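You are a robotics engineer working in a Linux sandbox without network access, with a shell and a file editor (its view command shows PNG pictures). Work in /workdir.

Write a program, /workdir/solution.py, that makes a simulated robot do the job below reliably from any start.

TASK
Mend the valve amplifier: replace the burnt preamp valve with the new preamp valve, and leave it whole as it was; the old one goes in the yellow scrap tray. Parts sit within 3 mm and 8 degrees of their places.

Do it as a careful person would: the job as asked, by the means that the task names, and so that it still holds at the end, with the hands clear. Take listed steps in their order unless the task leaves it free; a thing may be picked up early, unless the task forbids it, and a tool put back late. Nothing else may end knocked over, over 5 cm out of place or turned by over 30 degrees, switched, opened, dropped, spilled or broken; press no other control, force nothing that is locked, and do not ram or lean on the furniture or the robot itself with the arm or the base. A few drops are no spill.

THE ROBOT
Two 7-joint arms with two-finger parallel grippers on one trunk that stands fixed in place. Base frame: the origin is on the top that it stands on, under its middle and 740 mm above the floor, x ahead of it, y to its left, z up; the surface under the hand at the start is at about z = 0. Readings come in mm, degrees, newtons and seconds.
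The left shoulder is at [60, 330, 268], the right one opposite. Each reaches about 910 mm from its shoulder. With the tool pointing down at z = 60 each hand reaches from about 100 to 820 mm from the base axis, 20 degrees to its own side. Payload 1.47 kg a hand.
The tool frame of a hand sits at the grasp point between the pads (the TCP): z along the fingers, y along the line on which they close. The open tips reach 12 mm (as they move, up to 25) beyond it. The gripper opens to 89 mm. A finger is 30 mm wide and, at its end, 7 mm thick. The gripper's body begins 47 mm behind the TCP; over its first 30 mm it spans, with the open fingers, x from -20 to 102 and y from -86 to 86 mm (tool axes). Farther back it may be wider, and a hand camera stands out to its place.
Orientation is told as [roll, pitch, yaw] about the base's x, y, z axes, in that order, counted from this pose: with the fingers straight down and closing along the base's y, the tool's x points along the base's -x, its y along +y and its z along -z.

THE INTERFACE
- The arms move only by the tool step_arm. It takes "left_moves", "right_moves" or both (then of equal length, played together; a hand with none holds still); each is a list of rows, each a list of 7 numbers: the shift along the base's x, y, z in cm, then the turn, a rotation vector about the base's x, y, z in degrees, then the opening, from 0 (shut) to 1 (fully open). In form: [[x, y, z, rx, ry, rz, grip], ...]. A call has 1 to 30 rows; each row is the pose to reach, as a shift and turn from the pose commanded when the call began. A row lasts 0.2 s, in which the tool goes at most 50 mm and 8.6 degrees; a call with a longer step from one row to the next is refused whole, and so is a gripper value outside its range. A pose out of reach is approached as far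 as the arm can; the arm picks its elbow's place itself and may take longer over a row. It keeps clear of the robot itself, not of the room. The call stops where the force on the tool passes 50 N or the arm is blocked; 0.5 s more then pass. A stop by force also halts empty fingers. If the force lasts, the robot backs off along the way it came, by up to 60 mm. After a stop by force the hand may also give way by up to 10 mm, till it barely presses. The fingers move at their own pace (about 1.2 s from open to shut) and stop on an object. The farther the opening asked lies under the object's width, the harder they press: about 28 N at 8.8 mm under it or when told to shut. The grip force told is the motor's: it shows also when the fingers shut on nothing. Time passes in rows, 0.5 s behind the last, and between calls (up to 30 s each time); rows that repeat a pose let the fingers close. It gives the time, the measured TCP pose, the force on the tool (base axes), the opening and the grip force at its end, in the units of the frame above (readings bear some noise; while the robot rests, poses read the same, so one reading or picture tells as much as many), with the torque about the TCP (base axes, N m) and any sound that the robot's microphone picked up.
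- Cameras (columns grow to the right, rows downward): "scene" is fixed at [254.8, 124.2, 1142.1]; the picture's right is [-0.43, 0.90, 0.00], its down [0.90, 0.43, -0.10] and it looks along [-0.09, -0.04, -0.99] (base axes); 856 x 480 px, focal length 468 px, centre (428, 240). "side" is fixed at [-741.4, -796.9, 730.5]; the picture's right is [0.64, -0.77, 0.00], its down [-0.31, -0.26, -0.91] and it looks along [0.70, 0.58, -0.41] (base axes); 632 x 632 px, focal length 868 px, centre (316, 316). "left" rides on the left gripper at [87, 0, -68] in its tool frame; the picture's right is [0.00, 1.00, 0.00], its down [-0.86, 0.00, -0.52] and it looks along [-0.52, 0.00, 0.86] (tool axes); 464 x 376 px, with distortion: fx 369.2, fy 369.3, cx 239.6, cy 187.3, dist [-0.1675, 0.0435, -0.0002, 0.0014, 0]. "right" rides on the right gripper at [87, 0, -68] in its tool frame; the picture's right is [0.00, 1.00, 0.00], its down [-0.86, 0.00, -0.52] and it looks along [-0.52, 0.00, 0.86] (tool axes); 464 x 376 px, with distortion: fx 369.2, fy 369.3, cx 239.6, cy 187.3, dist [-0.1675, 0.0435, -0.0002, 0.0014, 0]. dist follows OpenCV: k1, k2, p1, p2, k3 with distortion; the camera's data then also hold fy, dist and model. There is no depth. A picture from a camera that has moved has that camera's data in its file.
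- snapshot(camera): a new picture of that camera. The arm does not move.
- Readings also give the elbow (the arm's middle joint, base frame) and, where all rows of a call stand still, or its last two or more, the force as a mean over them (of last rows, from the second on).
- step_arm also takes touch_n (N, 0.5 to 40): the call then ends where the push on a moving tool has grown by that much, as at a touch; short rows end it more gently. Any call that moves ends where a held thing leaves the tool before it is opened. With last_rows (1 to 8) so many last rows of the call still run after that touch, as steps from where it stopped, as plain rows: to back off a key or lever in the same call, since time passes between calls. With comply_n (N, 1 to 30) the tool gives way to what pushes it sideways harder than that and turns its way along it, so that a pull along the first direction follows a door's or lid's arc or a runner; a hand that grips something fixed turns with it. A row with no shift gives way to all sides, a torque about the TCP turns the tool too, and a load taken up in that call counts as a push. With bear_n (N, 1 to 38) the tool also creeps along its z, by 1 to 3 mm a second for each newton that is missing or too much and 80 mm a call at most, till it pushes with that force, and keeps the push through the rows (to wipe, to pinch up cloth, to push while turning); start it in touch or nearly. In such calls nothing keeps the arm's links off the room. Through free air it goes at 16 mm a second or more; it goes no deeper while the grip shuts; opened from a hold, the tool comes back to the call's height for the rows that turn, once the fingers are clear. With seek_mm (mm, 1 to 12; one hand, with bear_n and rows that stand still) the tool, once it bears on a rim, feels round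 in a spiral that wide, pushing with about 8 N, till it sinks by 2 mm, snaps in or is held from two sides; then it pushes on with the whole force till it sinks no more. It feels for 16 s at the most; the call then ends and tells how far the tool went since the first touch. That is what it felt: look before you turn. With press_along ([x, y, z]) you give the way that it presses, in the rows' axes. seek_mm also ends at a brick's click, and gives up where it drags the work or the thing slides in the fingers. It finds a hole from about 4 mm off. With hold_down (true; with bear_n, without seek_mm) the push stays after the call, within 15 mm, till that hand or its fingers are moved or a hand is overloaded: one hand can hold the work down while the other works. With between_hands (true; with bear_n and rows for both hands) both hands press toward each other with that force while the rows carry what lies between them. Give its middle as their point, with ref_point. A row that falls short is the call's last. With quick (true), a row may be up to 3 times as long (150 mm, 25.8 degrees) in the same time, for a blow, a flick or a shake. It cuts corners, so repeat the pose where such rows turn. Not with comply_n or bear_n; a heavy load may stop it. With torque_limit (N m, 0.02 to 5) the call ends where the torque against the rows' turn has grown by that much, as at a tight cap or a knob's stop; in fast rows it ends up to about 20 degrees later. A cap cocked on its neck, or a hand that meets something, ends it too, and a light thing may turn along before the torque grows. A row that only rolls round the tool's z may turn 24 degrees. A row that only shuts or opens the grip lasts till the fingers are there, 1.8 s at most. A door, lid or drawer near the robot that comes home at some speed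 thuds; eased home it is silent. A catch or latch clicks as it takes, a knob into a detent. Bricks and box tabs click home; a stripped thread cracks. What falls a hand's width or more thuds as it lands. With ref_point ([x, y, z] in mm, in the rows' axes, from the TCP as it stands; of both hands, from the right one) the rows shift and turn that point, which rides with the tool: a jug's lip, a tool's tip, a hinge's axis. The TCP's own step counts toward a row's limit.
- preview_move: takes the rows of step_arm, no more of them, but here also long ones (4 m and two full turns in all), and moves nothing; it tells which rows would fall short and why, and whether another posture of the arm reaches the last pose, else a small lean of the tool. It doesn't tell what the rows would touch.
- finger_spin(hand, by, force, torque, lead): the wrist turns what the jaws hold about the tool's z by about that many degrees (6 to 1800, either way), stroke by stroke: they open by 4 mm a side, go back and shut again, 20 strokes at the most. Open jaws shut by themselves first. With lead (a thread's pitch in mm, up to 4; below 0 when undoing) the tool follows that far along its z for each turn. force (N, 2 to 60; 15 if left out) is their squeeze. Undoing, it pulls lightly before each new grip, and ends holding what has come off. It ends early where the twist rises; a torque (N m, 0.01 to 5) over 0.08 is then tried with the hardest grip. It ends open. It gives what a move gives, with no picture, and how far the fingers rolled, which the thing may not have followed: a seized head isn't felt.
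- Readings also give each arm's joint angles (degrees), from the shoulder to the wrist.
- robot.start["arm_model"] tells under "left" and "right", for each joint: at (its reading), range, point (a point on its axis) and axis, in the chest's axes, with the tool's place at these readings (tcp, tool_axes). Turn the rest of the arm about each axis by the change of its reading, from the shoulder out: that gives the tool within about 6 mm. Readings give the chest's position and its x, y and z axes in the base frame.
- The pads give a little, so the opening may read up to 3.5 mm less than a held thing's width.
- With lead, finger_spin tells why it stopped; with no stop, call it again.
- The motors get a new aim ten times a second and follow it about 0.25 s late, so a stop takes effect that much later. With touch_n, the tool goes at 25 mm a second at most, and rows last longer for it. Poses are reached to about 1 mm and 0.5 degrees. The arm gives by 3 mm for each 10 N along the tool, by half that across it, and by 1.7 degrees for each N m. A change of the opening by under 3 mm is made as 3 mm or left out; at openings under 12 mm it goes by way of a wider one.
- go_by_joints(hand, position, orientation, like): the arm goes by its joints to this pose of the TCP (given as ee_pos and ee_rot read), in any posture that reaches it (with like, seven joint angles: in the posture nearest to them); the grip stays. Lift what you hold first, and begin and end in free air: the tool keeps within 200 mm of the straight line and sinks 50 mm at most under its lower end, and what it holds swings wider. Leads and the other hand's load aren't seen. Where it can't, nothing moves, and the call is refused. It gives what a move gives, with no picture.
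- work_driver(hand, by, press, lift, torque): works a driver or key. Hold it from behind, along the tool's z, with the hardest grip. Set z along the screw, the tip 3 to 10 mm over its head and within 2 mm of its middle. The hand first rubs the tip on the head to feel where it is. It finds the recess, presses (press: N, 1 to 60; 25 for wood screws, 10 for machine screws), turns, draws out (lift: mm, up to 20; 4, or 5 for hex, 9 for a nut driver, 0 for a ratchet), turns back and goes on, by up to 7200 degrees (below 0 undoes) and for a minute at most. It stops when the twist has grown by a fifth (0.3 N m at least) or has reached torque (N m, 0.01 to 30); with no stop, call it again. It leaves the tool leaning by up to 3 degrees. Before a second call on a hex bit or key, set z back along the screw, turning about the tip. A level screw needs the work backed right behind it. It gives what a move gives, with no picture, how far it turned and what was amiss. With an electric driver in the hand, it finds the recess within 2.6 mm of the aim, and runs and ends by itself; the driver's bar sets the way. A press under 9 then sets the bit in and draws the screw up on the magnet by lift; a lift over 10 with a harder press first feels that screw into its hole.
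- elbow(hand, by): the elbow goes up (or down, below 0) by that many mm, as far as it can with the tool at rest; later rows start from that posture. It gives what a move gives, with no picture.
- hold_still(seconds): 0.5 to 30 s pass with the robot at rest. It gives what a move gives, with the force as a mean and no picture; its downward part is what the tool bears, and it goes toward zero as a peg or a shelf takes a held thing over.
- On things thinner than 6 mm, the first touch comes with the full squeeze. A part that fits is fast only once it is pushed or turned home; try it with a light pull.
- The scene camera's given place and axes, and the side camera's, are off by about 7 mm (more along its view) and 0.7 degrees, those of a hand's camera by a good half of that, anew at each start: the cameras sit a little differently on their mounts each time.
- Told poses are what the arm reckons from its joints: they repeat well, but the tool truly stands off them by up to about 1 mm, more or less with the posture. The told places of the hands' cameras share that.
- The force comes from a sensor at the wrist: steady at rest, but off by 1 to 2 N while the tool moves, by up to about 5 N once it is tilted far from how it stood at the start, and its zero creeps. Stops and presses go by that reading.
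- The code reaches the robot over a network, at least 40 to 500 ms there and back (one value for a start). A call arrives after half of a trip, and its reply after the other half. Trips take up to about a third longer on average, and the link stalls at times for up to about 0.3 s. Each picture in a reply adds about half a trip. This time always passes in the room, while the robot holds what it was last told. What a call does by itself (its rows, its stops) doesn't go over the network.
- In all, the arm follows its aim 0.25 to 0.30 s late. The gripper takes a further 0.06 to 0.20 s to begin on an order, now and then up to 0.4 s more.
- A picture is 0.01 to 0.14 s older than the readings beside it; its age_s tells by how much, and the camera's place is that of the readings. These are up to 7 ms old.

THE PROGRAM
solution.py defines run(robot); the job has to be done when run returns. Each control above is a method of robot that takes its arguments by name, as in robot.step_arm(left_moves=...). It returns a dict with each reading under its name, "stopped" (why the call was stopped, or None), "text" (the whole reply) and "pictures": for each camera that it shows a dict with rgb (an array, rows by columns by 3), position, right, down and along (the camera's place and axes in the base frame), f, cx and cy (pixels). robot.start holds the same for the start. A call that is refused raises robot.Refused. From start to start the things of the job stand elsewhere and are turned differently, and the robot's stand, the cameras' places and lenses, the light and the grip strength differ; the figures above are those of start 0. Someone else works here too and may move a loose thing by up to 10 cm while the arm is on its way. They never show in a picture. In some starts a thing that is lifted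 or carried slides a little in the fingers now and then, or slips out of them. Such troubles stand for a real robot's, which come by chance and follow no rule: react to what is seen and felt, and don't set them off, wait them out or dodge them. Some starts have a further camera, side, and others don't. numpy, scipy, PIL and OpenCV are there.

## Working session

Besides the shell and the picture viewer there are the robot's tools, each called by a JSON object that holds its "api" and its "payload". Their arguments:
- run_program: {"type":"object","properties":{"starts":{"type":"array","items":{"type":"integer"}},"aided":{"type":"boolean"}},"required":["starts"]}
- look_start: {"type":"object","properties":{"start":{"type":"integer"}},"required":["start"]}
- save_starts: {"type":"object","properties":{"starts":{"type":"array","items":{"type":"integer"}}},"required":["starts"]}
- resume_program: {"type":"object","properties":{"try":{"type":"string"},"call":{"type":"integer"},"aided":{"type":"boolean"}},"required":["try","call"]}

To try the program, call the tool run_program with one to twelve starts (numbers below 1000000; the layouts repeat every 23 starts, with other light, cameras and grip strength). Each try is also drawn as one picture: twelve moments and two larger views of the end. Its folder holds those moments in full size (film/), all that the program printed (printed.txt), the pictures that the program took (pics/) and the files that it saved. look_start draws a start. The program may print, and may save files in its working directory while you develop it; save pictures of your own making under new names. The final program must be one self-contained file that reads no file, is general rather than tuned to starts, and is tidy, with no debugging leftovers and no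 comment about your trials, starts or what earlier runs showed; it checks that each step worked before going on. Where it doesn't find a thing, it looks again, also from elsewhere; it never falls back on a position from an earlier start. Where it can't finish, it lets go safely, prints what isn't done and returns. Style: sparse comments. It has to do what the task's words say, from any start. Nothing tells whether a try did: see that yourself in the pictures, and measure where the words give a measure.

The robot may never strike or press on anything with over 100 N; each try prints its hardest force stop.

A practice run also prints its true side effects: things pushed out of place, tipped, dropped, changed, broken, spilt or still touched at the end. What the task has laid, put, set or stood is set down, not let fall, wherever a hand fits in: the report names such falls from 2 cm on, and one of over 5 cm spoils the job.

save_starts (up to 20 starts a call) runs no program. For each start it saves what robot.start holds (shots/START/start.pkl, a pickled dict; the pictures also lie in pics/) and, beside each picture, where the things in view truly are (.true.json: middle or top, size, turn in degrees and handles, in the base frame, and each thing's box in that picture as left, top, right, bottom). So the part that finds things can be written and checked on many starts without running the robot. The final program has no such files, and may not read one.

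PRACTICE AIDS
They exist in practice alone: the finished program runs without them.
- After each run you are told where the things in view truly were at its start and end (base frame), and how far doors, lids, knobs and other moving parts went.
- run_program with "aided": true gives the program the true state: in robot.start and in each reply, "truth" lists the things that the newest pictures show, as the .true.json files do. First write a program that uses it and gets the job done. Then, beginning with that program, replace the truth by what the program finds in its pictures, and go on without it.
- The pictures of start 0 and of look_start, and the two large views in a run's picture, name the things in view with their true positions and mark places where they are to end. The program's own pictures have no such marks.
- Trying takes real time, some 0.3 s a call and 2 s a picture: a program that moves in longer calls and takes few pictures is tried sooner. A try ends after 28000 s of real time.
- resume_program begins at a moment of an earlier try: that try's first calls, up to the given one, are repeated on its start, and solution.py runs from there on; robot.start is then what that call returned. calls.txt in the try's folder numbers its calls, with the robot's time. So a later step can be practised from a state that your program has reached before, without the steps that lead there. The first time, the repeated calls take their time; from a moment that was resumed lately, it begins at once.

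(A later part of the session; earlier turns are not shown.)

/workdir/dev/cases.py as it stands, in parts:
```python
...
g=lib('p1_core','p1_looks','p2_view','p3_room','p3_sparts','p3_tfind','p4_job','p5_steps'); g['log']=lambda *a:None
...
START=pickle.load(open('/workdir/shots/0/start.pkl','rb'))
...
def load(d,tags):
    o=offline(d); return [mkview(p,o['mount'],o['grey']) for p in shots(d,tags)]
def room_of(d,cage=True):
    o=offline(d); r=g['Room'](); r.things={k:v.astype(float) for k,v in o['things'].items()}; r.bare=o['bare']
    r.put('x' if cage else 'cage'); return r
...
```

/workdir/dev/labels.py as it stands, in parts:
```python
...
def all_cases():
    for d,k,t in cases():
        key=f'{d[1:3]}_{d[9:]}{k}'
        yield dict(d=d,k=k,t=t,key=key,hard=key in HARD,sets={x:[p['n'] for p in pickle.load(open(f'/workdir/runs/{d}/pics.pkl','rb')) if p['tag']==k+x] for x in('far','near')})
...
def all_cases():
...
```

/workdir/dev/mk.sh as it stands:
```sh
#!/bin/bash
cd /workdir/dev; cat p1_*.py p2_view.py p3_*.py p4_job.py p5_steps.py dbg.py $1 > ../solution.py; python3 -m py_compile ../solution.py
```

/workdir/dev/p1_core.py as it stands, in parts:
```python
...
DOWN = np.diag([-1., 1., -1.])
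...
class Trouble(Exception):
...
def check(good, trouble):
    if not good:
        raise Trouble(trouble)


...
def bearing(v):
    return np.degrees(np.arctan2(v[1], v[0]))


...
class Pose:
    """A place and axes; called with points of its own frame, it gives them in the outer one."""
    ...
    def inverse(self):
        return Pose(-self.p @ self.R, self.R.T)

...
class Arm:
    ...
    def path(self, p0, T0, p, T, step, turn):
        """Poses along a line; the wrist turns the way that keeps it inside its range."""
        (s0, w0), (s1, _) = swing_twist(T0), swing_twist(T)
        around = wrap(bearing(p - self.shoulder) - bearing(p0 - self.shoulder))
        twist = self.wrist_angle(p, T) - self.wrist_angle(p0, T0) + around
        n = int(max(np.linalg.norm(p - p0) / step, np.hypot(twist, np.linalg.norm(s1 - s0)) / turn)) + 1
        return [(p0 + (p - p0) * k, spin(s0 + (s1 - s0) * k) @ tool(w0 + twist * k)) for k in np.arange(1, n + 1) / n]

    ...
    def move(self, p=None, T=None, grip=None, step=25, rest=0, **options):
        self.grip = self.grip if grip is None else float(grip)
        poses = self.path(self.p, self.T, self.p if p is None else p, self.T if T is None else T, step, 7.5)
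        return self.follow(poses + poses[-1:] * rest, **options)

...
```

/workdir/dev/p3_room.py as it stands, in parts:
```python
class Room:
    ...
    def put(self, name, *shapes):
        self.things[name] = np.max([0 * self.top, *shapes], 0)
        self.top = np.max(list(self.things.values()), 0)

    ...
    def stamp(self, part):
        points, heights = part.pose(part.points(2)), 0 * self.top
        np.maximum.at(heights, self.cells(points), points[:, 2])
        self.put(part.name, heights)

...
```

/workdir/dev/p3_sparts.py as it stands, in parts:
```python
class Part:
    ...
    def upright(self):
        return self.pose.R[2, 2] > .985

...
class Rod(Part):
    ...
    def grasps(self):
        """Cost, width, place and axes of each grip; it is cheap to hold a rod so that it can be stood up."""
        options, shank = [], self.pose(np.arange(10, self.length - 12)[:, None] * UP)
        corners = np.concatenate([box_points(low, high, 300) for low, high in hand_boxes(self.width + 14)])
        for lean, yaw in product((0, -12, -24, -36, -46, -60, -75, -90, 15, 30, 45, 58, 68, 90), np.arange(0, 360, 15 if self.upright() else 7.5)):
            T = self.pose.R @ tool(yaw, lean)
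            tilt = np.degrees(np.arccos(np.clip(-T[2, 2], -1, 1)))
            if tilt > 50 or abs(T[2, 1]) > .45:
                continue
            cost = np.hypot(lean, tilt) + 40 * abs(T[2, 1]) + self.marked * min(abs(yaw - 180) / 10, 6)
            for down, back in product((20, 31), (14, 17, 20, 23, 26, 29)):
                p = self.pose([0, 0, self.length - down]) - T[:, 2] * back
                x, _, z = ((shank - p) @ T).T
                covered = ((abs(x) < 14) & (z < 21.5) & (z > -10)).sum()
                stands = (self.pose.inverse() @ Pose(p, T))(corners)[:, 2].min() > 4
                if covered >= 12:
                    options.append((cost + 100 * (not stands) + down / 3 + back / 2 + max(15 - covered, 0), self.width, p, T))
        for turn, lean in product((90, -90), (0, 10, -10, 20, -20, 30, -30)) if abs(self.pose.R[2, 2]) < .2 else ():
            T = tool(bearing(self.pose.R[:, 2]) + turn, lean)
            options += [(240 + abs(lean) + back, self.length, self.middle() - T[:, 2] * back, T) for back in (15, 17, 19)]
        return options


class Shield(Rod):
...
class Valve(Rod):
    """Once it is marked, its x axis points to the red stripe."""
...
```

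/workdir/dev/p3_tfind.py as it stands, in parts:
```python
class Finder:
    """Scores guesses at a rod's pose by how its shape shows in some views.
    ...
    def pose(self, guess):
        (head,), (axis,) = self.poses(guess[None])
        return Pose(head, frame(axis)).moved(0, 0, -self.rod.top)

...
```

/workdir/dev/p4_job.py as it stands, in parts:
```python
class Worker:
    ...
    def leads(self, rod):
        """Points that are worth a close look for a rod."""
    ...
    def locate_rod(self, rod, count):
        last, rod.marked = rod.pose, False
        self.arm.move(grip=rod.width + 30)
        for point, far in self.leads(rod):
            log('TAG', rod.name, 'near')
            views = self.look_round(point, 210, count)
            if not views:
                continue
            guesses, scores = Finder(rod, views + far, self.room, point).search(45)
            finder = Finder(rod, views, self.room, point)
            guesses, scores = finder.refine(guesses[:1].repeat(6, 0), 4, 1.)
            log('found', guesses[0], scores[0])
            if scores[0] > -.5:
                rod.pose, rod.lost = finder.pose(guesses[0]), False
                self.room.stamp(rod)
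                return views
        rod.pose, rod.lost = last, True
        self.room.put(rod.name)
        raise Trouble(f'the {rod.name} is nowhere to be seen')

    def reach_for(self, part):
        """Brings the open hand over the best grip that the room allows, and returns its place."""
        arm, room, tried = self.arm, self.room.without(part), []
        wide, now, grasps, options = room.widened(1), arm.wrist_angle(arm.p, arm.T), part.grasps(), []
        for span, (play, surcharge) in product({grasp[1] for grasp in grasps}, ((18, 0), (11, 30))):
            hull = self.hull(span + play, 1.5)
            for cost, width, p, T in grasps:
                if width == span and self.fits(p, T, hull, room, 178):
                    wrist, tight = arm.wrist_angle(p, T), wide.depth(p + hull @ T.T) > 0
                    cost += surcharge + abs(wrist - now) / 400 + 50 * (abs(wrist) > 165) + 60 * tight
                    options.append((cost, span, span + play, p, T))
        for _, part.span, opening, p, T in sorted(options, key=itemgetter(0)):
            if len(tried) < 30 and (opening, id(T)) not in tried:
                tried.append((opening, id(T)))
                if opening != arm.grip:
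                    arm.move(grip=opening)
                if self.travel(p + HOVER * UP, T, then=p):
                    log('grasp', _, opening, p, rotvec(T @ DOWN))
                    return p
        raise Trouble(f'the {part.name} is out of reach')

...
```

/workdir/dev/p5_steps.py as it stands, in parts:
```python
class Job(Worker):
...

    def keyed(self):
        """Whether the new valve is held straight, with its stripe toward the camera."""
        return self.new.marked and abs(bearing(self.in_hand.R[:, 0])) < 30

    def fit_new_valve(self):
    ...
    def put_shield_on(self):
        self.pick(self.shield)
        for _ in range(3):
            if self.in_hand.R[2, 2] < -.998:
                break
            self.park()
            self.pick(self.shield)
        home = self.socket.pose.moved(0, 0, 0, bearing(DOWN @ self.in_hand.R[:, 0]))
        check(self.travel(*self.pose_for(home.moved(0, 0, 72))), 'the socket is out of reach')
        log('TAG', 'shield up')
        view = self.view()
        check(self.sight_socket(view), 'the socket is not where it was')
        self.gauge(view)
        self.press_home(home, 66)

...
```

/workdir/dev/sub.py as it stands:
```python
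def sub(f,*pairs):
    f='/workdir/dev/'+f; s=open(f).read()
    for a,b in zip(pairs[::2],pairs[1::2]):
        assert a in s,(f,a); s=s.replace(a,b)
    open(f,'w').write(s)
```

```bash
cd /workdir/dev && python3 - <<'E'
from sub import sub
sub('p3_sparts.py',"""        for lean, yaw in product((0, -12, -24, -36, -46, -60, -75, -90, 15, 30, 45, 58, 68, 90), np.arange(0, 360, 15 if self.upright() else 7.5)):
""","""        leans = 0, -12, -24, -36, -46, -60, -75, -90, 15, 30, 45, 58, 68, 90
        for lean, yaw in product(leans, range(0, 360, 15 if self.upright() else 6)):
""","(14, 17, 20, 23, 26, 29)","(14, 17, 20, 21.5, 23, 26, 29)","(z < 21.5)","(z < 21.8)")
sub('p4_job.py',"""        for span, (play, surcharge) in product({grasp[1] for grasp in grasps}, ((18, 0), (11, 30))):
            hull = self.hull(span + play, 1.5)
""","""        tiers = (18, 1.5, 0), (11, 1.5, 30), (8, 0, 120)
        for span, (play, margin, surcharge) in product({grasp[1] for grasp in grasps}, tiers):
            hull = self.hull(span + play, margin)
""")
E
cat > t_opt.py <<'E'
from cases import *
globals().update({k:v for k,v in g.items() if k!='log'})
import time
def show(d,part,X,n=14):
    job=Job(types.SimpleNamespace(start=START)); job.room=room_of(d,False)
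    f=Finder(part,[],job.room,np.zeros(3)); part.pose=f.pose(np.array(X,float)); print(d,part.name,X)
    seen=[]
    job.arm.move=lambda **k: setattr(job.arm,'grip',k['grip'])
    def travel(p,T,then):
        L=part.pose.inverse()@Pose(then,T); seen.append((job.arm.grip,part.span,then.round(1).tolist(),Rotation.from_matrix(T@DOWN).as_euler('xyz',degrees=True).round().tolist(),L.p.round(1).tolist())); return False
    job.travel=travel; t=time.time()
    try: job.reach_for(part)
    except Trouble: pass
    print(len(seen),'%.1fs'%(time.time()-t))
    for s in seen[:n]: print('  ',s)
if __name__=='__main__':
    show('023_start41',Valve('new valve'),[23.2,-216.5,0,184.9,90],30)
    show('023_start41',Valve('new valve'),[23.2,-218.4,0,188.3,90],10)
    show('023_start28',Valve('new valve'),[112.2,-131.7,0,96,37.3],6)
    show('023_start28',Valve('new valve'),[250,-131.7,0,96,0],3)
    show('023_start28',Shield(),[300,200,0,96,0],3)
    show('023_start28',Shield(),[300,200,0,96,90],3)
E
OMP_NUM_THREADS=1 python3 t_opt.py
```

```text
023_start41 new valve [23.2, -216.5, 0, 184.9, 90]
6 0.3s
   (29, 21, [28.1, -209.4, 30.9], [-18.0, 0.0, 5.0], [-20.4, -6.6, 34.0])
   (29, 21, [28.1, -209.4, 30.9], [18.0, 0.0, -175.0], [-20.4, -6.6, 34.0])
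   (29, 21, [28.3, -211.9, 30.1], [-12.0, 0.0, 5.0], [-19.6, -4.2, 34.0])
   (29, 21, [28.3, -211.9, 30.1], [12.0, 0.0, -175.0], [-19.6, -4.2, 34.0])
   (np.float64(62.0), np.float64(54.0), [35.4, -212.8, 25.3], [0.0, -10.0, -85.0], [-14.8, -2.6, 27.0])
   (np.float64(62.0), np.float64(54.0), [35.2, -209.6, 26.5], [0.0, -20.0, -85.0], [-16.0, -5.8, 27.0])
023_start41 new valve [23.2, -218.4, 0, 188.3, 90]
6 0.3s
   (29, 21, [27.7, -211.0, 30.9], [-18.0, 0.0, 8.0], [-20.4, -6.6, 34.0])
   (29, 21, [27.7, -211.0, 30.9], [18.0, 0.0, -172.0], [-20.4, -6.6, 34.0])
   (29, 21, [28.0, -213.5, 30.1], [-12.0, 0.0, 8.0], [-19.6, -4.2, 34.0])
   (29, 21, [28.0, -213.5, 30.1], [12.0, 0.0, -172.0], [-19.6, -4.2, 34.0])
   (np.float64(62.0), np.float64(54.0), [35.2, -214.0, 25.3], [0.0, -10.0, -82.0], [-14.8, -2.6, 27.0])
   (np.float64(62.0), np.float64(54.0), [34.7, -210.8, 26.5], [0.0, -20.0, -82.0], [-16.0, -5.8, 27.0])
023_start28 new valve [112.2, -131.7, 0, 96, 37.3]
11 1.1s
   (39, 21, [110.0, -141.1, 47.7], [-7.0, 1.0, 86.0], [-14.9, 3.2, 44.0])
   (32, 21, [113.7, -145.6, 47.6], [-0.0, -9.0, 96.0], [-18.7, 0.0, 41.1])
   (39, 21, [112.0, -144.6, 43.2], [4.0, 8.0, -88.0], [-15.1, 1.6, 38.2])
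   (39, 21, [110.6, -144.4, 41.6], [7.0, 8.0, -93.0], [-13.8, 2.9, 37.1])
   (32, 21, [112.0, -144.6, 43.2], [4.0, 8.0, -88.0], [-15.1, 1.6, 38.2])
   (32, 21, [110.6, -144.4, 41.6], [7.0, 8.0, -93.0], [-13.8, 2.9, 37.1])
023_start28 new valve [250, -131.7, 0, 96, 0]
30 1.6s
   (39, 21, [250.0, -131.7, 48.0], [0.0, 0.0, 138.0], [0.0, 0.0, 48.0])
   (39, 21, [250.0, -131.7, 48.0], [0.0, 0.0, 153.0], [0.0, 0.0, 48.0])
   (39, 21, [250.0, -131.7, 51.0], [0.0, 0.0, -27.0], [0.0, 0.0, 51.0])
023_start28 shield [300, 200, 0, 96, 0]
30 1.7s
   (44, 26, [300.0, 200.0, 51.0], [0.0, 0.0, 18.0], [0.0, 0.0, 51.0])
   (44, 26, [300.0, 200.0, 51.0], [0.0, 0.0, 3.0], [0.0, 0.0, 51.0])
   (44, 26, [300.0, 200.0, 51.0], [0.0, 0.0, -12.0], [0.0, 0.0, 51.0])
023_start28 shield [300, 200, 0, 96, 90]
25 0.5s
   (37, 26, [300.1, 177.5, 34.2], [6.0, -22.0, -86.0], [-21.2, 2.2, 34.6])
   (34, 26, [299.9, 181.1, 32.4], [7.0, -32.0, -88.0], [-19.4, 2.0, 38.2])
   (34, 26, [299.4, 186.9, 31.6], [-8.0, 44.0, 90.0], [-18.6, 2.0, 44.1])
```

```bash
cd /workdir/dev && python3 - <<'E'
from sub import sub
sub('p4_job.py',"""        last, rod.marked = rod.pose, False
        self.arm.move(grip=rod.width + 30)
        for point, far in self.leads(rod):
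""","""        best, rod.marked = (-3, rod.pose, None), False
        self.arm.move(grip=rod.width + 30)
        for doubts, (point, far) in enumerate(self.leads(rod)):
""","""            if scores[0] > -.5:
                rod.pose, rod.lost = finder.pose(guesses[0]), False
                self.room.stamp(rod)
                return views
        rod.pose, rod.lost = last, True
        self.room.put(rod.name)
        raise Trouble(f'the {rod.name} is nowhere to be seen')
""","""            best = max(best, (scores[0], finder.pose(guesses[0]), views), key=itemgetter(0))
            if best[0] > max(-.8 - doubts, -2.5):
                break
        _, rod.pose, views = best
        rod.lost = not views
        self.room.put(rod.name)
        check(views, f'the {rod.name} is nowhere to be seen')
        self.room.stamp(rod)
        return views
""")
sub('p5_steps.py',"""        return self.new.marked and abs(bearing(self.in_hand.R[:, 0])) < 30
""","""        return self.held_straight() and self.new.marked and abs(bearing(self.in_hand.R[:, 0])) < 30
""","""    def keyed(self):
        \"\"\"Whether the new valve is held straight, with its stripe toward the camera.\"\"\"
""","""    def held_straight(self):
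        return self.in_hand.R[2, 2] < -.995 and self.in_hand.p[2] > self.held.GRIP - 6

    def keyed(self):
        \"\"\"Whether the new valve is held straight, with its stripe toward the camera.\"\"\"
""","if self.in_hand.R[2, 2] < -.998:\n                break","if self.held_straight():\n                break")
E
python3 - <<'E'
import pickle,numpy as np,sys
sys.path.insert(0,'/workdir/dev')
from labels import *
D=pickle.load(open('/tmp/data_v.pkl','rb'))
W=g['LOOKS']['new valve']
tilt={c['key']:c['t']['tilt'] for c in all_cases()}
for (key,tag),v in D.items():
    if v['pos'] is None or not 10<tilt.get(key,0)<85: continue
    F=dict(zip(v['names'],v['pos'][:-1])); s=sum(w*F.get(n,1) for n,w in W[1].items())
    print(key,tag,tilt[key],round(s,1),{n:round(float(F[n]),2) for n in W[1] if n in F})
P=np.array([v['pos'][:-1] for v in D.values() if v['pos'] is not None and v['pos'][-1]==0]); print(len(P),{n:round(float(x),2) for n,x in zip(v['names'],P.mean(0)) if n in W[1]}); print(W[1])
E
```

```text
10_5v far 42 0.5 {'busy_cap': 0.81, 'busy_body': 0.56, 'busy_ground': 0.46, 'tint': 0.3, 'cap': 0.27, 'core': 0.39, 'sharp_side': 0.75, 'dark_head': 0.77, 'sharp_head': 0.95, 'dark_foot': 0.05, 'sharp_foot': 0.81, 'dark_neck': 0.41, 'sharp_neck': 0.84, 'rings': 0.64, 'pins': -0.07, 'busy_pins': 0.51, 'busy_pip': 0.19, 'busy_beyond': 0.42, 'bright_pins': -0.25, 'stripe': 0.44}
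10_5v near 42 0.3 {'busy_cap': 0.82, 'busy_body': 0.52, 'busy_ground': 0.52, 'tint': 0.26, 'cap': 0.26, 'core': 0.54, 'sharp_side': 0.76, 'dark_head': 0.62, 'sharp_head': 0.96, 'dark_foot': -0.3, 'sharp_foot': 0.9, 'dark_neck': -0.03, 'sharp_neck': 0.73, 'rings': 0.61, 'pins': -0.02, 'busy_pins': 0.34, 'busy_pip': 0.11, 'busy_beyond': 0.47, 'bright_pins': -0.46, 'stripe': 0.67}
13_5v far 42 0.5 {'busy_cap': 0.82, 'busy_body': 0.56, 'busy_ground': 0.47, 'tint': 0.27, 'cap': -0.14, 'core': 0.22, 'sharp_side': 0.81, 'dark_head': 0.98, 'sharp_head': 0.99, 'dark_foot': -0.18, 'sharp_foot': 0.9, 'dark_neck': 0.02, 'sharp_neck': 0.7, 'rings': 0.59, 'pins': 0.01, 'busy_pins': 0.32, 'busy_pip': 0.1, 'busy_beyond': 0.39, 'bright_pins': -0.44, 'stripe': 0.53}
13_5v near 42 1.8 {'busy_cap': 0.82, 'busy_body': 0.5, 'busy_ground': 0.52, 'tint': 0.27, 'cap': 0.28, 'core': 0.49, 'sharp_side': 0.79, 'dark_head': 0.51, 'sharp_head': 0.95, 'dark_foot': -0.32, 'sharp_foot': 0.88, 'dark_neck': 0.14, 'sharp_neck': 0.72, 'rings': 0.76, 'pins': -0.36, 'busy_pins': 0.54, 'busy_pip': 0.29, 'busy_beyond': 0.49, 'bright_pins': -0.38, 'stripe': 0.91}
14_51v far 42 -1.6 {'busy_cap': 0.83, 'busy_body': 0.49, 'busy_ground': 0.52, 'tint': 0.27, 'cap': 0.17, 'core': 0.08, 'sharp_side': 0.75, 'dark_head': 0.51, 'sharp_head': 0.92, 'dark_foot': 0.37, 'sharp_foot': 0.8, 'dark_neck': 0.2, 'sharp_neck': 0.74, 'rings': 0.41, 'pins': -0.22, 'busy_pins': 0.5, 'busy_pip': 0.07, 'busy_beyond': 0.42, 'bright_pins': -0.49, 'stripe': 0.88}
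14_51v near 42 0.3 {'busy_cap': 0.79, 'busy_body': 0.45, 'busy_ground': 0.53, 'tint': 0.25, 'cap': 0.37, 'core': 0.45, 'sharp_side': 0.68, 'dark_head': 0.5, 'sharp_head': 0.84, 'dark_foot': -0.4, 'sharp_foot': 0.84, 'dark_neck': 0.13, 'sharp_neck': 0.77, 'rings': 0.66, 'pins': -0.18, 'busy_pins': 0.42, 'busy_pip': 0.19, 'busy_beyond': 0.51, 'bright_pins': -0.41, 'stripe': 0.89}
16_5v80 far 42 -0.3 {'busy_cap': 0.82, 'busy_body': 0.56, 'busy_ground': 0.48, 'tint': 0.29, 'cap': -0.02, 'core': 0.47, 'sharp_side': 0.69, 'dark_head': 0.51, 'sharp_head': 0.87, 'dark_foot': -0.14, 'sharp_foot': 0.86, 'dark_neck': 0.16, 'sharp_neck': 0.83, 'rings': 0.73, 'pins': -0.18, 'busy_pins': 0.5, 'busy_pip': 0.16, 'busy_beyond': 0.55, 'bright_pins': -0.32, 'stripe': 0.6}
16_5v80 near 42 -0.1 {'busy_cap': 0.79, 'busy_body': 0.51, 'busy_ground': 0.56, 'tint': 0.26, 'cap': 0.35, 'core': 0.55, 'sharp_side': 0.82, 'dark_head': 0.52, 'sharp_head': 0.88, 'dark_foot': -0.3, 'sharp_foot': 0.93, 'dark_neck': 0.16, 'sharp_neck': 0.75, 'rings': 0.59, 'pins': -0.39, 'busy_pins': 0.37, 'busy_pip': 0.2, 'busy_beyond': 0.39, 'bright_pins': -0.34, 'stripe': 0.79}
23_28v81 far 42 -1.2 {'busy_cap': 0.81, 'busy_body': 0.52, 'busy_ground': 0.51, 'tint': 0.29, 'cap': 0.11, 'core': 0.27, 'sharp_side': 0.66, 'dark_head': 0.55, 'sharp_head': 0.85, 'dark_foot': -0.0, 'sharp_foot': 0.91, 'dark_neck': 0.37, 'sharp_neck': 0.84, 'rings': 0.64, 'pins': -0.37, 'busy_pins': 0.49, 'busy_pip': 0.19, 'busy_beyond': 0.43, 'bright_pins': -0.57, 'stripe': 0.65}
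23_28v81 near 42 -1.4 {'busy_cap': 0.78, 'busy_body': 0.51, 'busy_ground': 0.53, 'tint': 0.3, 'cap': 0.43, 'core': 0.66, 'sharp_side': 0.82, 'dark_head': 0.36, 'sharp_head': 0.83, 'dark_foot': -0.11, 'sharp_foot': 0.91, 'dark_neck': 0.04, 'sharp_neck': 0.64, 'rings': 0.48, 'pins': -0.16, 'busy_pins': 0.34, 'busy_pip': 0.16, 'busy_beyond': 0.39, 'bright_pins': -0.32, 'stripe': 0.74}
20_5v94 far 42 -1.4 {'busy_cap': 0.77, 'busy_body': 0.58, 'busy_ground': 0.49, 'tint': 0.4, 'cap': -0.43, 'core': -0.12, 'sharp_side': 0.69, 'dark_head': 0.74, 'sharp_head': 0.84, 'dark_foot': 0.07, 'sharp_foot': 0.82, 'dark_neck': 0.26, 'sharp_neck': 0.66, 'rings': 0.81, 'pins': -0.23, 'busy_pins': 0.24, 'busy_pip': 0.19, 'busy_beyond': 0.26, 'bright_pins': -0.14, 'stripe': 0.48}
20_5v94 near 42 -1.1 {'busy_cap': 0.76, 'busy_body': 0.5, 'busy_ground': 0.53, 'tint': 0.26, 'cap': 0.28, 'core': 0.43, 'sharp_side': 0.8, 'dark_head': 0.48, 'sharp_head': 0.82, 'dark_foot': -0.34, 'sharp_foot': 0.93, 'dark_neck': 0.09, 'sharp_neck': 0.68, 'rings': 0.57, 'pins': -0.26, 'busy_pins': 0.3, 'busy_pip': 0.13, 'busy_beyond': 0.41, 'bright_pins': -0.26, 'stripe': 0.75}
56 {'busy_cap': 0.74, 'busy_body': 0.52, 'busy_ground': 0.47, 'tint': 0.19, 'cap': -0.3, 'core': -0.15, 'sharp_side': 0.75, 'dark_head': 0.65, 'sharp_head': 0.9, 'dark_foot': 0.29, 'sharp_foot': 0.83, 'dark_neck': 0.26, 'sharp_neck': 0.75, 'rings': 0.76, 'pins': -0.1, 'busy_pins': 0.61, 'busy_pip': 0.29, 'busy_beyond': 0.35, 'bright_pins': 0.34, 'stripe': 0.7}
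{'busy_cap': 5.6, 'busy_body': -0.4, 'busy_ground': -1.3, 'tint': -4.7, 'cap': 1.3, 'core': 1.2, 'sharp_side': 0.6, 'dark_head': 4, 'sharp_head': 3.5, 'dark_foot': 0.7, 'sharp_foot': 3.8, 'dark_neck': -0.3, 'sharp_neck': 0.9, 'rings': 6.2, 'pins': 1.9, 'busy_pins': 1.1, 'busy_pip': 3.7, 'busy_beyond': -1.3, 'bright_pins': 1.8, 'stripe': 4.1, 'bias': -19.2}
```

```bash
cd /workdir/dev && ./mk.sh "" && python3 - <<'E'
import pickle,numpy as np,sys
sys.path.insert(0,'/workdir/dev')
from labels import *
D=pickle.load(open('/tmp/data_v.pkl','rb'))
W=g['LOOKS']['new valve']
tilt={c['key']:c['t']['tilt'] for c in all_cases()}
for (key,tag),v in D.items():
    if v['pos'] is None or not 10<tilt.get(key,0)<85: continue
    F=dict(zip(v['names'],v['pos'][:-1])); print(key,tag,[round(sum(w*F.get(n,1) for n,w in W[i].items()),1) for i in (0,1)])
E
```

```text
10_5v far [np.float64(-0.4), np.float64(0.5)]
10_5v near [np.float64(-1.0), np.float64(0.3)]
13_5v far [np.float64(1.6), np.float64(0.5)]
13_5v near [np.float64(-1.2), np.float64(1.8)]
14_51v far [np.float64(-3.6), np.float64(-1.6)]
14_51v near [np.float64(-2.2), np.float64(0.3)]
16_5v80 far [np.float64(-2.0), np.float64(-0.3)]
16_5v80 near [np.float64(-1.5), np.float64(-0.1)]
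23_28v81 far [np.float64(-1.8), np.float64(-1.2)]
23_28v81 near [np.float64(-4.3), np.float64(-1.4)]
20_5v94 far [np.float64(-2.4), np.float64(-1.4)]
20_5v94 near [np.float64(-2.5), np.float64(-1.1)]
```

{"api": "run_program", "payload": {"starts": [41,28,27,29], "aided": true}}

```text
start 41: the program ran to its end; ended at 393 s after 239 calls; force stops 0; side effects: none; picture: runs/024_start41/film.png
truly, at the start (base frame, mm): new preamp valve middle [35.0, -217.0, 10.0], turned 95.0 degrees; valve cage middle [135.0, 20.0, 115.0], turned -90.0 degrees; yellow scrap tray top [265.0, -332.0, 4.0], turned 90.0 degrees; amplifier leaflet middle [447.0, 123.0, 133.0], turned -94.0 degrees; valve amplifier middle [158.0, 20.0, 59.0], turned -90.0 degrees; blue mini plug middle [374.0, -292.0, 5.0], turned 90.0 degrees; blue mini plug middle [374.0, -328.0, 5.0], turned 90.0 degrees; blue mini plug middle [374.0, -258.0, 5.0], turned 90.0 degrees; blue mini plug middle [374.0, -222.0, 5.0], turned 90.0 degrees; yellow scrap tray middle [265.0, -332.0, 13.0], turned -90.0 degrees; blue mini plug middle [374.0, -152.0, 5.0], turned 90.0 degrees; blue harness lead middle [449.0, -309.0, 2.0]; blue mini plug middle [374.0, -188.0, 5.0], turned 90.0 degrees; blue harness lead middle [449.0, -239.0, 2.0]; blue harness lead middle [449.0, -169.0, 2.0]; spare valve board middle [126.0, -211.0, 11.0], turned -80.0 degrees
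truly, at the end (base frame, mm): new preamp valve middle [301.0, -187.0, 27.0], turned 153.0 degrees; power valve middle [135.0, 20.0, 100.0], turned -90.0 degrees; rectifier valve middle [135.0, -36.0, 96.0], turned -90.0 degrees; valve shield middle [306.0, 218.0, 29.0], turned -30.0 degrees; valve cage middle [291.0, 489.0, 55.0], turned -90.0 degrees; burnt preamp valve middle [267.0, -330.0, 31.0], turned -108.0 degrees; yellow scrap tray top [265.0, -332.0, 4.0], turned 90.0 degrees; blue mini plug middle [374.0, -152.0, 5.0], turned 90.0 degrees; blue mini plug middle [374.0, -188.0, 5.0], turned 90.0 degrees; blue mini plug middle [374.0, -222.0, 5.0], turned 90.0 degrees; blue mini plug middle [374.0, -258.0, 5.0], turned 90.0 degrees; blue mini plug middle [374.0, -292.0, 5.0], turned 90.0 degrees; blue harness lead middle [449.0, -169.0, 2.0]; yellow scrap tray middle [265.0, -332.0, 13.0], turned -90.0 degrees; blue harness lead middle [449.0, -239.0, 2.0]; blue mini plug middle [374.0, -328.0, 5.0], turned 90.0 degrees
Trouble: the new valve is not where it was seen.
Trouble: the arm was stopped on its way.
Trouble: the arm was stopped on its way.
Trouble: the arm was stopped on its way.
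Trouble: the arm was stopped on its way.
Trouble: the arm was stopped on its way.
Not done: fit the new valve, put the shield back, put the cage back.

start 28: the program ran to its end; ended at 355 s after 197 calls; force stops 0; side effects: none; picture: runs/024_start28/film.png
truly, at the start (base frame, mm): new preamp valve middle [112.0, -139.0, 24.0], turned 14.0 degrees; power valve middle [135.0, 20.0, 100.0], turned -90.0 degrees; rectifier valve middle [135.0, -36.0, 96.0], turned -90.0 degrees; valve shield middle [135.0, 76.0, 89.0], turned -90.0 degrees; valve cage middle [135.0, 20.0, 115.0], turned -90.0 degrees; yellow scrap tray top [265.0, -332.0, 4.0], turned 90.0 degrees; amplifier leaflet middle [443.0, 118.0, 133.0], turned -92.0 degrees; blue mini plug middle [374.0, -292.0, 5.0], turned 90.0 degrees; blue mini plug middle [374.0, -258.0, 5.0], turned 90.0 degrees; blue mini plug middle [374.0, -328.0, 5.0], turned 90.0 degrees; blue mini plug middle [374.0, -222.0, 5.0], turned 90.0 degrees; blue mini plug middle [374.0, -188.0, 5.0], turned 90.0 degrees; blue harness lead middle [449.0, -309.0, 2.0]; yellow scrap tray middle [265.0, -332.0, 13.0], turned -90.0 degrees; blue harness lead middle [449.0, -239.0, 2.0]; blue mini plug middle [374.0, -152.0, 5.0], turned 90.0 degrees
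truly, at the end (base frame, mm): new preamp valve middle [111.0, -139.0, 23.0], turned 14.0 degrees; power valve middle [135.0, 20.0, 100.0], turned -90.0 degrees; rectifier valve middle [135.0, -36.0, 96.0], turned -90.0 degrees; valve shield middle [274.0, 241.0, 29.0], turned -3.0 degrees; valve cage middle [287.0, 492.0, 55.0], turned -90.0 degrees; yellow scrap tray top [265.0, -332.0, 4.0], turned 90.0 degrees; spare valve board middle [88.0, -213.0, 11.0], turned -89.0 degrees; valve amplifier middle [158.0, 20.0, 59.0], turned -90.0 degrees; yellow scrap tray middle [265.0, -332.0, 13.0], turned -90.0 degrees; blue mini plug middle [374.0, -152.0, 5.0], turned 90.0 degrees; blue mini plug middle [374.0, -188.0, 5.0], turned 90.0 degrees; blue mini plug middle [374.0, -222.0, 5.0], turned 90.0 degrees; blue mini plug middle [374.0, -258.0, 5.0], turned 90.0 degrees; blue mini plug middle [374.0, -292.0, 5.0], turned 90.0 degrees; blue mini plug middle [374.0, -328.0, 5.0], turned 90.0 degrees
Trouble: the cage slipped out.
Trouble: there is no place for the new valve.
Trouble: there is no place for the new valve.
Trouble: there is no place for the new valve.
Trouble: there is no place for the new valve.
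Trouble: there is no place for the new valve.
Trouble: there is no place for the new valve.
Not done: fit the new valve, put the shield back, put the cage back.

start 27: the program ran to its end; ended at 366 s after 199 calls; force stops 0; side effects: none; picture: runs/024_start27/film.png
truly, at the start (base frame, mm): new preamp valve middle [142.0, -214.0, 27.0], turned 44.0 degrees; rectifier valve middle [135.0, 14.0, 96.0], turned -90.0 degrees; valve cage middle [135.0, 70.0, 115.0], turned -90.0 degrees; yellow scrap tray top [265.0, -282.0, 4.0], turned 90.0 degrees; amplifier leaflet middle [453.0, 154.0, 133.0], turned -87.0 degrees; blue mini plug middle [374.0, -172.0, 5.0], turned 90.0 degrees; blue mini plug middle [374.0, -138.0, 5.0], turned 90.0 degrees; blue mini plug middle [374.0, -208.0, 5.0], turned 90.0 degrees; blue mini plug middle [374.0, -102.0, 5.0], turned 90.0 degrees; blue mini plug middle [374.0, -242.0, 5.0], turned 90.0 degrees; blue harness lead middle [449.0, -189.0, 2.0]; blue harness lead middle [449.0, -119.0, 2.0]; blue mini plug middle [374.0, -278.0, 5.0], turned 90.0 degrees; blue harness lead middle [449.0, -259.0, 2.0]; yellow scrap tray middle [265.0, -282.0, 13.0], turned -90.0 degrees; valve amplifier middle [158.0, 70.0, 59.0], turned -90.0 degrees
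truly, at the end (base frame, mm): new preamp valve middle [135.0, 126.0, 89.0], turned -90.0 degrees; rectifier valve middle [135.0, 14.0, 96.0], turned -90.0 degrees; valve cage middle [135.0, 70.0, 115.0], turned -90.0 degrees; burnt preamp valve middle [267.0, -282.0, 31.0], turned -111.0 degrees; yellow scrap tray top [265.0, -282.0, 4.0], turned 90.0 degrees; valve amplifier middle [158.0, 70.0, 59.0], turned -90.0 degrees; spare valve board middle [90.0, -156.0, 11.0], turned -84.0 degrees; amplifier leaflet middle [453.0, 154.0, 133.0], turned -87.0 degrees; blue mini plug middle [374.0, -102.0, 5.0], turned 90.0 degrees; blue mini plug middle [374.0, -138.0, 5.0], turned 90.0 degrees
Trouble: the cage did not come up.
Trouble: the cage did not come up.
The amplifier is mended.

start 29: the program ran to its end; ended at 269 s after 165 calls; force stops 0; side effects: none; picture: runs/024_start29/film.png
truly, at the start (base frame, mm): new preamp valve middle [83.0, -166.0, 39.0], turned -61.0 degrees; valve cage middle [135.0, 70.0, 115.0], turned -90.0 degrees; yellow scrap tray top [265.0, -282.0, 4.0], turned 90.0 degrees; amplifier leaflet middle [457.0, 176.0, 133.0], turned -93.0 degrees; blue mini plug middle [374.0, -172.0, 5.0], turned 90.0 degrees; blue mini plug middle [374.0, -138.0, 5.0], turned 90.0 degrees; blue mini plug middle [374.0, -208.0, 5.0], turned 90.0 degrees; blue mini plug middle [374.0, -102.0, 5.0], turned 90.0 degrees; blue mini plug middle [374.0, -242.0, 5.0], turned 90.0 degrees; blue mini plug middle [374.0, -278.0, 5.0], turned 90.0 degrees; blue harness lead middle [449.0, -189.0, 2.0]; blue harness lead middle [449.0, -119.0, 2.0]; valve amplifier middle [158.0, 70.0, 59.0], turned -90.0 degrees; yellow scrap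 tray middle [265.0, -282.0, 13.0], turned -90.0 degrees; blue harness lead middle [449.0, -259.0, 2.0]; spare valve board middle [110.0, -146.0, 11.0], turned -102.0 degrees
truly, at the end (base frame, mm): new preamp valve middle [135.0, 126.0, 89.0], turned -89.0 degrees; valve cage middle [135.0, 70.0, 115.0], turned -90.0 degrees; burnt preamp valve middle [268.0, -285.0, 31.0], turned -108.0 degrees; yellow scrap tray top [265.0, -282.0, 4.0], turned 90.0 degrees; valve amplifier middle [158.0, 70.0, 59.0], turned -90.0 degrees; spare valve board middle [110.0, -146.0, 11.0], turned -102.0 degrees; amplifier leaflet middle [457.0, 176.0, 133.0], turned -93.0 degrees; blue mini plug middle [374.0, -102.0, 5.0], turned 90.0 degrees; blue mini plug middle [374.0, -138.0, 5.0], turned 90.0 degrees
The amplifier is mended.
```

```bash
cd /workdir/dev && cat lg.sh; ./lg.sh 024_41 95 260 260 | grep -v " snap " | cut -c1-250
```

```text
#!/bin/bash
# compact log: lg.sh run from to
awk -v a=$2 -v b=$3 '{ if ($1 ~ /^[0-9]+$/) n=$1; if (n>=a && n<=b) print }' /workdir/runs/${1%_*}_start${1#*_}/log.txt | sed -e 's/, /,/g' -e 's/ M \[[^]]*\]//' -e "s/ (left hand): the force on the tool changed by as much as was asked.*/ TOUCH/" -e 's/step l t //' | cut -c1-${4:-210}
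95 146.0 [12.8,-162.2,123.8] [0.1,0.0,19.9] F [-0.2,0.5,0.0] w 50.8 J [73,13,22,120,-6,48,-59]  
98 149.7 [8.1,-171.7,103.7] [0.2,0.1,-60.1] F [-0.3,0.2,-0.3] w 50.8 J [66,18,31,118,-13,46,-134]  
found [  23.13 -217.69    0.    187.85   90.  ] 1.96 | T [35.0,-217.0,10.0] 95.0 90
100 157.2 [8.0,-171.5,103.5] [0.2,0.1,-60.0] F [-0.5,0.2,-0.2] w 28.7 J [66,18,31,118,-13,46,-134]  
102 160.4 [27.5,-209.8,72.6] [-18.2,-0.1,7.8] F [-0.3,0.1,-0.2] w 28.7 J [80,19,12,127,-24,17,-58]  
grasp 341.72 29 [  27.68 -210.35   30.95] [-17.97  -1.23   7.79]
sight [-0.18  4.11  0.  ] 1.05 | T [35.0,-217.0,10.0] 95.0 90
104 161.9 [27.6,-209.7,72.5] [-18.2,-0.1,7.8] F [-0.3,0.2,-0.4] w 28.7 J [80,19,12,127,-24,17,-58]  
105 164.6 [27.9,-209.7,30.6] [-18.2,-0.1,7.8] F [-0.3,-0.1,-0.4] w 28.7 J [85,24,6,127,-28,11,-54] {'touch_n': 4} 
106 165.9 [27.9,-209.8,30.8] [-18.2,-0.1,7.8] F [-0.1,-0.3,0.3] w 21.3 J [85,24,5,127,-28,11,-54]  
107 168.7 [27.8,-210.6,60.3] [-18.2,-0.1,7.8] F [-0.4,-0.2,-0.3] w 21.3 J [82,20,9,127,-24,15,-58]  
109 173.3 [298.1,-189.8,46.7] [-0.1,0.0,39.9] F [-0.1,-0.1,-0.1] w 21.3 J [60,32,5,103,-4,43,-71]  
110 175.5 [297.3,-190.3,31.8] [-0.1,0.0,39.9] F [-0.5,0.1,0.8] w 21.3 J [60,34,5,103,-4,42,-71] {'touch_n': 2} ["stopped in row 7 TOUCH
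111 176.8 [297.2,-190.2,31.7] [-0.1,0.0,39.9] F [-0.6,0.2,0.1] w 34.6 J [60,34,5,103,-4,42,-71]  
112 178.6 [297.3,-190.4,73.7] [-0.1,0.0,39.9] F [-0.2,0.0,-0.1] w 34.6 J [59,30,6,102,-4,47,-71]  
113 179.9 [297.3,-190.5,73.9] [-0.1,0.0,39.9] F [-0.6,0.0,-0.2] w 50.8 J [59,30,6,102,-4,47,-71]  
115 183.1 [324.2,-132.0,123.4] [0.0,-0.1,-24.9] F [-0.3,0.1,-0.3] w 50.8 J [43,19,18,111,-8,50,-139]  
118 185.8 [281.2,-194.4,123.6] [0.1,0.1,14.8] F [-0.3,0.3,-0.2] w 50.8 J [56,25,12,101,-6,54,-93]  
121 189.9 [310.6,-207.3,124.0] [0.1,0.0,105.0] F [-0.1,0.0,0.0] w 50.8 J [67,29,-3,94,2,56,-11]  
124 193.8 [323.9,-178.0,123.6] [0.2,-0.2,-165.1] F [-0.5,0.1,-0.2] w 50.8 J [79,26,-19,100,11,54,70]  
found [ 291.01 -191.08    0.    220.12   90.  ] 2.63 | T [299.0,-183.0,11.0] 130.0 90
126 199.5 [323.9,-178.0,123.5] [0.2,-0.2,-165.2] F [-0.6,0.0,-0.2] w 38.8 J [79,26,-19,100,11,54,70]  
128 205.2 [296.8,-186.4,74.4] [0.1,-22.2,40.2] F [-0.5,0.0,0.2] w 38.8 J [71,35,1,93,-24,62,-53]  
grasp 96.68 39 [ 297.04 -186.     31.83] [  7.7  -21.09  39.62]
sight [-6.35  7.36  0.  ] -4.46 | T [299.0,-183.0,11.0] 130.0 90
130 206.9 [297.2,-186.1,134.0] [0.1,-22.1,40.2] F [-0.5,-0.1,-0.3] w 38.8 J [70,30,2,91,-23,69,-56]  
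131 208.2 [297.4,-186.1,133.9] [0.1,-22.2,40.2] F [-0.4,0.2,-0.1] w 50.8 J [70,30,2,91,-23,69,-56]  
133 211.8 [346.7,-258.1,236.5] [-0.1,0.0,120.0] F [-0.4,-0.2,-0.3] w 50.8 J [67,40,-5,58,3,81,2]  
136 215.8 [225.5,-229.3,236.4] [-0.2,0.0,30.1] F [-0.5,-0.1,0.0] w 50.8 J [63,22,12,87,-4,71,-73]  
139 218.5 [261.1,-79.7,236.0] [-0.2,0.2,-9.9] F [-0.2,0.0,-0.2] w 50.8 J [51,-2,12,118,1,64,-126]  
lead [ 291.31 -190.3     0.    221.58   90.  ] 3.11
142 224.4 [322.4,-127.6,123.6] [0.1,0.1,-25.2] F [-0.2,0.0,-0.3] w 50.8 J [53,18,7,112,-3,50,-142]  
145 227.1 [279.7,-190.2,123.8] [0.3,0.2,14.9] F [-0.3,-0.2,-0.2] w 50.8 J [63,24,4,102,-2,53,-96]  
148 231.2 [308.9,-204.0,123.9] [0.2,0.1,105.1] F [-0.4,-0.2,-0.1] w 50.8 J [73,29,-10,95,6,55,-14]  
151 235.4 [321.9,-174.3,123.4] [0.0,-0.1,-165.0] F [-0.1,-0.4,-0.3] w 50.8 J [87,27,-28,101,16,55,67]  
found [ 290.91 -191.26    0.    220.4    90.  ] 2.11 | T [299.0,-183.0,11.0] 130.0 90
153 243.3 [321.9,-174.3,123.4] [0.0,-0.1,-165.1] F [0.0,-0.2,-0.1] w 38.8 J [87,27,-28,101,16,55,66]  
155 248.9 [296.7,-187.1,74.5] [0.1,-22.0,40.5] F [-0.6,-0.2,-0.2] w 38.8 J [78,35,-7,93,-18,60,-56]  
grasp 96.68 39 [ 296.92 -186.15   31.83] [  7.75 -21.08  39.89]
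sight [-0.56  3.57  0.  ] -3.28 | T [299.0,-183.0,11.0] 130.0 90
157 250.6 [296.8,-186.1,133.5] [0.1,-22.0,40.5] F [-0.7,-0.1,-0.1] w 38.8 J [78,30,-6,91,-18,67,-58]  
158 251.9 [297.2,-186.4,134.0] [0.1,-22.0,40.5] F [-0.5,-0.3,-0.2] w 50.8 J [78,30,-6,91,-18,68,-58]  
160 255.8 [364.6,-244.5,236.6] [0.0,0.1,135.0] F [-0.2,-0.1,0.0] w 50.8 J [71,39,-16,61,10,80,12]  
163 260.4 [225.5,-228.1,236.5] [0.2,0.1,30.2] F [-0.2,-0.3,0.1] w 50.8 J [72,21,1,87,0,71,-76]  
166 263.1 [261.2,-79.3,236.3] [0.0,0.0,-10.1] F [-0.1,-0.2,0.0] w 50.8 J [61,-2,2,118,0,64,-126]  
lead [ 291.49 -190.15    0.    222.15   90.  ] 1.97
169 268.5 [322.0,-128.2,123.5] [0.1,0.0,-25.2] F [-0.3,-0.4,0.2] w 50.8 J [61,17,0,112,0,50,-145]  
172 271.0 [278.7,-190.5,123.5] [0.1,0.0,15.1] F [-0.3,-0.2,0.1] w 50.8 J [70,24,-3,102,1,53,-98]  
175 275.1 [309.1,-202.9,124.0] [0.1,0.1,104.9] F [-0.2,-0.3,-0.2] w 50.8 J [81,29,-19,95,11,56,-17]  
178 279.3 [322.4,-173.5,123.9] [0.1,0.0,-164.9] F [-0.3,-0.6,0.0] w 50.8 J [93,29,-35,101,20,55,64]  
found [ 291.06 -191.44    0.    220.24   90.  ] 2.17 | T [299.0,-183.0,11.0] 130.0 90
180 287.1 [322.5,-173.6,124.0] [0.1,0.0,-164.9] F [-0.4,-0.5,0.0] w 38.8 J [93,29,-35,101,20,55,64]  
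181 elbo l t 288.3 [322.6,-173.6,124.0] [0.1,0.0,-164.9] F [-0.1,-0.3,0.1] w 38.8 J [87,27,-29,101,16,55,66] {'by': 120} ['left hand out of reach,approached as far as the arm can: row 1']
183 294.0 [297.7,-185.8,73.8] [0.0,-22.1,40.3] F [-0.5,-0.1,0.2] w 38.8 J [76,35,-5,94,-19,60,-56]  
grasp 96.68 39 [ 297.08 -186.35   31.83] [  7.72 -21.08  39.74]
sight [-6.01  7.35  0.  ] -3.84 | T [299.0,-183.0,11.0] 130.0 90
185 295.6 [297.7,-185.9,134.1] [0.0,-22.0,40.4] F [-0.4,-0.8,-0.2] w 38.8 J [76,30,-4,91,-19,67,-58]  
TROUBLE the new valve is not where it was seen | T [299.0,-183.0,11.0] 130.0 90
186 298.6 [297.2,-185.9,234.4] [-0.1,-22.0,40.4] F [-0.3,-0.6,-0.1] w 38.8 J [76,25,-3,82,-18,81,-62]  
187 299.9 [297.1,-186.0,234.3] [0.0,-22.0,40.4] F [-0.4,-0.7,0.3] w 50.8 J [76,25,-3,82,-18,81,-62]  
189 303.8 [364.8,-243.8,236.5] [0.0,0.1,135.2] F [-0.4,-0.6,-0.1] w 50.8 J [70,38,-14,61,8,80,13]  
192 308.1 [226.5,-229.4,236.1] [-0.1,-0.2,29.9] F [-0.2,-0.5,0.2] w 50.8 J [69,22,4,86,-1,71,-75]  
195 310.6 [261.7,-79.5,235.7] [-0.2,-0.2,-10.1] F [-0.1,-0.2,-0.1] w 50.8 J [59,-2,4,119,0,63,-126]  
lead [ 291.34 -190.28    0.    221.4    90.  ] 2.35
198 316.6 [321.4,-128.5,124.5] [0.0,0.0,-25.1] F [-0.4,-0.4,0.1] w 50.8 J [60,17,0,112,0,50,-144]  
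201 319.0 [279.9,-190.0,123.6] [0.1,0.1,14.9] F [-0.2,-0.4,0.2] w 50.8 J [69,24,-2,102,1,53,-98]  
204 323.2 [308.9,-203.4,124.3] [0.1,0.1,105.1] F [-0.3,-0.3,0.0] w 50.8 J [80,29,-19,95,11,56,-17]  
207 327.3 [322.4,-173.5,123.8] [0.2,-0.2,-165.2] F [-0.1,-0.4,0.1] w 50.8 J [92,29,-34,101,20,55,64]  
found [ 291.12 -191.34    0.    218.91   90.  ] 2.11 | T [299.0,-183.0,11.0] 130.0 90
209 335.3 [322.5,-173.5,123.8] [0.2,-0.2,-165.2] F [0.0,-0.3,0.2] w 38.8 J [92,29,-34,101,20,55,64]  
211 340.9 [297.5,-186.6,73.3] [0.2,-22.0,38.7] F [-0.1,-0.6,0.2] w 38.8 J [82,35,-11,94,-16,59,-59]  
212 341.8 [297.5,-186.6,73.6] [0.1,-22.0,38.9] F [-0.3,-0.4,0.4] w 38.8 J [82,35,-11,94,-15,59,-59]  
grasp 96.69 39 [ 297.26 -186.39   31.83] [  7.47 -21.14  38.42]
sight [-9.15  9.15  0.  ] -2.98 | T [299.0,-183.0,11.0] 130.0 90
214 343.3 [297.5,-186.6,73.5] [0.1,-22.0,38.9] F [-0.1,-0.5,0.2] w 38.8 J [82,35,-11,94,-15,59,-59]  
215 346.0 [297.7,-186.1,31.4] [0.1,-22.0,38.9] F [-0.1,-0.3,0.3] w 38.8 J [82,40,-13,95,-14,54,-59] {'touch_n': 4} 
216 347.6 [297.7,-186.2,31.6] [0.1,-22.0,38.9] F [-0.2,-0.4,0.6] w 20.3 J [83,40,-13,95,-14,54,-59]  
217 350.3 [297.4,-186.2,61.3] [0.1,-22.0,38.8] F [-0.2,-0.4,-0.2] w 20.3 J [82,37,-12,95,-15,57,-59]  
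219 354.2 [309.2,-166.0,52.3] [-4.9,65.0,75.6] F [0.6,-0.6,0.1] w 20.3 J [-19,82,72,136,19,-18,-112]  ['the left forearm leant on something,up to 25 N','stops so far: 1','stopped in row 14 (left hand): the arm was blocked; the commanded pose is now t
TROUBLE the arm was stopped on its way | T [306.0,-186.0,48.0] 154.0 3
220 357.1 [308.9,-165.8,151.6] [-4.8,64.9,75.6] F [0.0,-0.6,-0.1] w 20.3 J [-23,65,83,140,26,-13,-101]  ['the left forearm leant on something,up to 5 N','stops so far: 1']
221 elbo l t 359.9 [309.4,-166.1,151.5] [-4.9,65.0,75.5] F [-0.3,-1.0,0.2] w 20.3 J [-4,45,46,127,-78,-30,7] {'by': 120} ['left hand out of reach,approached as far as the arm can: row 1','stops so far: 1']
223 361.2 [307.4,-166.8,139.3] [-3.9,65.4,76.3] F [0.0,-0.6,0.1] w 20.3 J [-3,47,44,128,-76,-31,3]  ['the left forearm leant on something,up to 25 N','stops so far: 2','stopped in row 2 (left hand): the arm was blocked; the commanded pose is now the 
TROUBLE the arm was stopped on its way | T [304.0,-187.0,136.0] 154.0 3
224 364.2 [306.8,-165.8,239.3] [-4.1,65.4,75.8] F [0.1,-0.6,-0.2] w 20.3 J [-6,32,50,121,-96,-33,38]  ['stops so far: 2']
225 elbo l t 365.5 [306.9,-166.7,239.2] [-4.1,65.5,75.8] F [-0.1,-0.8,-0.3] w 20.3 J [5,26,35,121,-90,-41,37] {'by': 120} ['left hand out of reach,approached as far as the arm can: row 1','stops so far: 2']
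227 367.6 [306.4,-166.3,142.2] [-2.2,66.9,77.5] F [0.1,-0.9,-0.1] w 20.3 J [8,41,31,126,-76,-42,10]  ['the left forearm leant on something,up to 22 N','stops so far: 3','stopped in row 6 (left hand): the arm was blocked; the commanded pose is now the
TROUBLE the arm was stopped on its way | T [303.0,-187.0,139.0] 153.0 1
228 370.5 [306.0,-166.4,241.9] [-2.2,66.9,77.4] F [0.0,-0.4,-0.1] w 20.3 J [5,27,35,122,-89,-42,36]  ['stops so far: 3']
229 elbo l t 371.8 [306.1,-166.4,242.4] [-2.3,66.9,77.3] F [0.2,-0.4,-0.1] w 20.3 J [18,24,21,121,-85,-48,36] {'by': 120} ['left hand out of reach,approached as far as the arm can: row 1','stops so far: 3']
231 374.0 [305.7,-166.9,131.3] [-0.3,67.6,79.5] F [0.2,-0.6,-0.3] w 20.3 J [19,40,20,125,-72,-49,11]  ['the left forearm leant on something,up to 22 N','stops so far: 4','stopped in row 7 (left hand): the arm was blocked; the commanded pose is now th
TROUBLE the arm was stopped on its way | T [302.0,-187.0,128.0] 154.0 0
232 376.9 [305.0,-166.8,231.5] [-0.6,67.6,78.8] F [0.1,-0.8,-0.4] w 20.3 J [16,26,22,122,-84,-48,33]  ['stops so far: 4']
234 379.4 [304.9,-166.1,109.8] [-0.4,67.6,79.0] F [0.1,-0.6,-0.3] w 20.3 J [19,44,20,124,-72,-49,7]  ['the left forearm leant on something,up to 19 N','stops so far: 5','stopped in row 8 (left hand): the arm was blocked; the commanded pose is now the
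TROUBLE the arm was stopped on its way | T [301.0,-187.0,107.0] 153.0 0
235 384.5 [305.7,-165.7,44.9] [-0.4,67.5,79.1] F [0.4,-0.5,0.0] w 20.3 J [20,55,18,120,-69,-51,-1] {'touch_n': 3} ['the left forearm leant on something,up to 13 N','stops so far: 5']
236 386.7 [304.9,-166.7,30.1] [-0.5,67.6,78.9] F [0.1,-0.6,1.2] w 20.3 J [21,58,18,119,-68,-51,-3] {'touch_n': 3} ['the left forearm leant on something,up to 12 N','stops so far: 5',"stopped in row 8 TOUCH
237 387.8 [304.9,-166.7,30.0] [-0.5,67.6,78.9] F [0.1,-0.3,-0.2] w 35.7 J [21,58,18,119,-68,-51,-3]  ['stops so far: 5']
238 389.8 [304.3,-166.6,88.6] [-0.5,67.6,79.0] F [0.1,-0.4,0.0] w 35.7 J [18,48,20,124,-70,-49,3]  ['stops so far: 5']
239 392.5 [303.6,-166.2,319.9] [-0.6,67.6,79.0] F [0.1,-0.7,0.0] w 35.7 J [14,16,25,114,-96,-49,56]  ['stops so far: 5']
```

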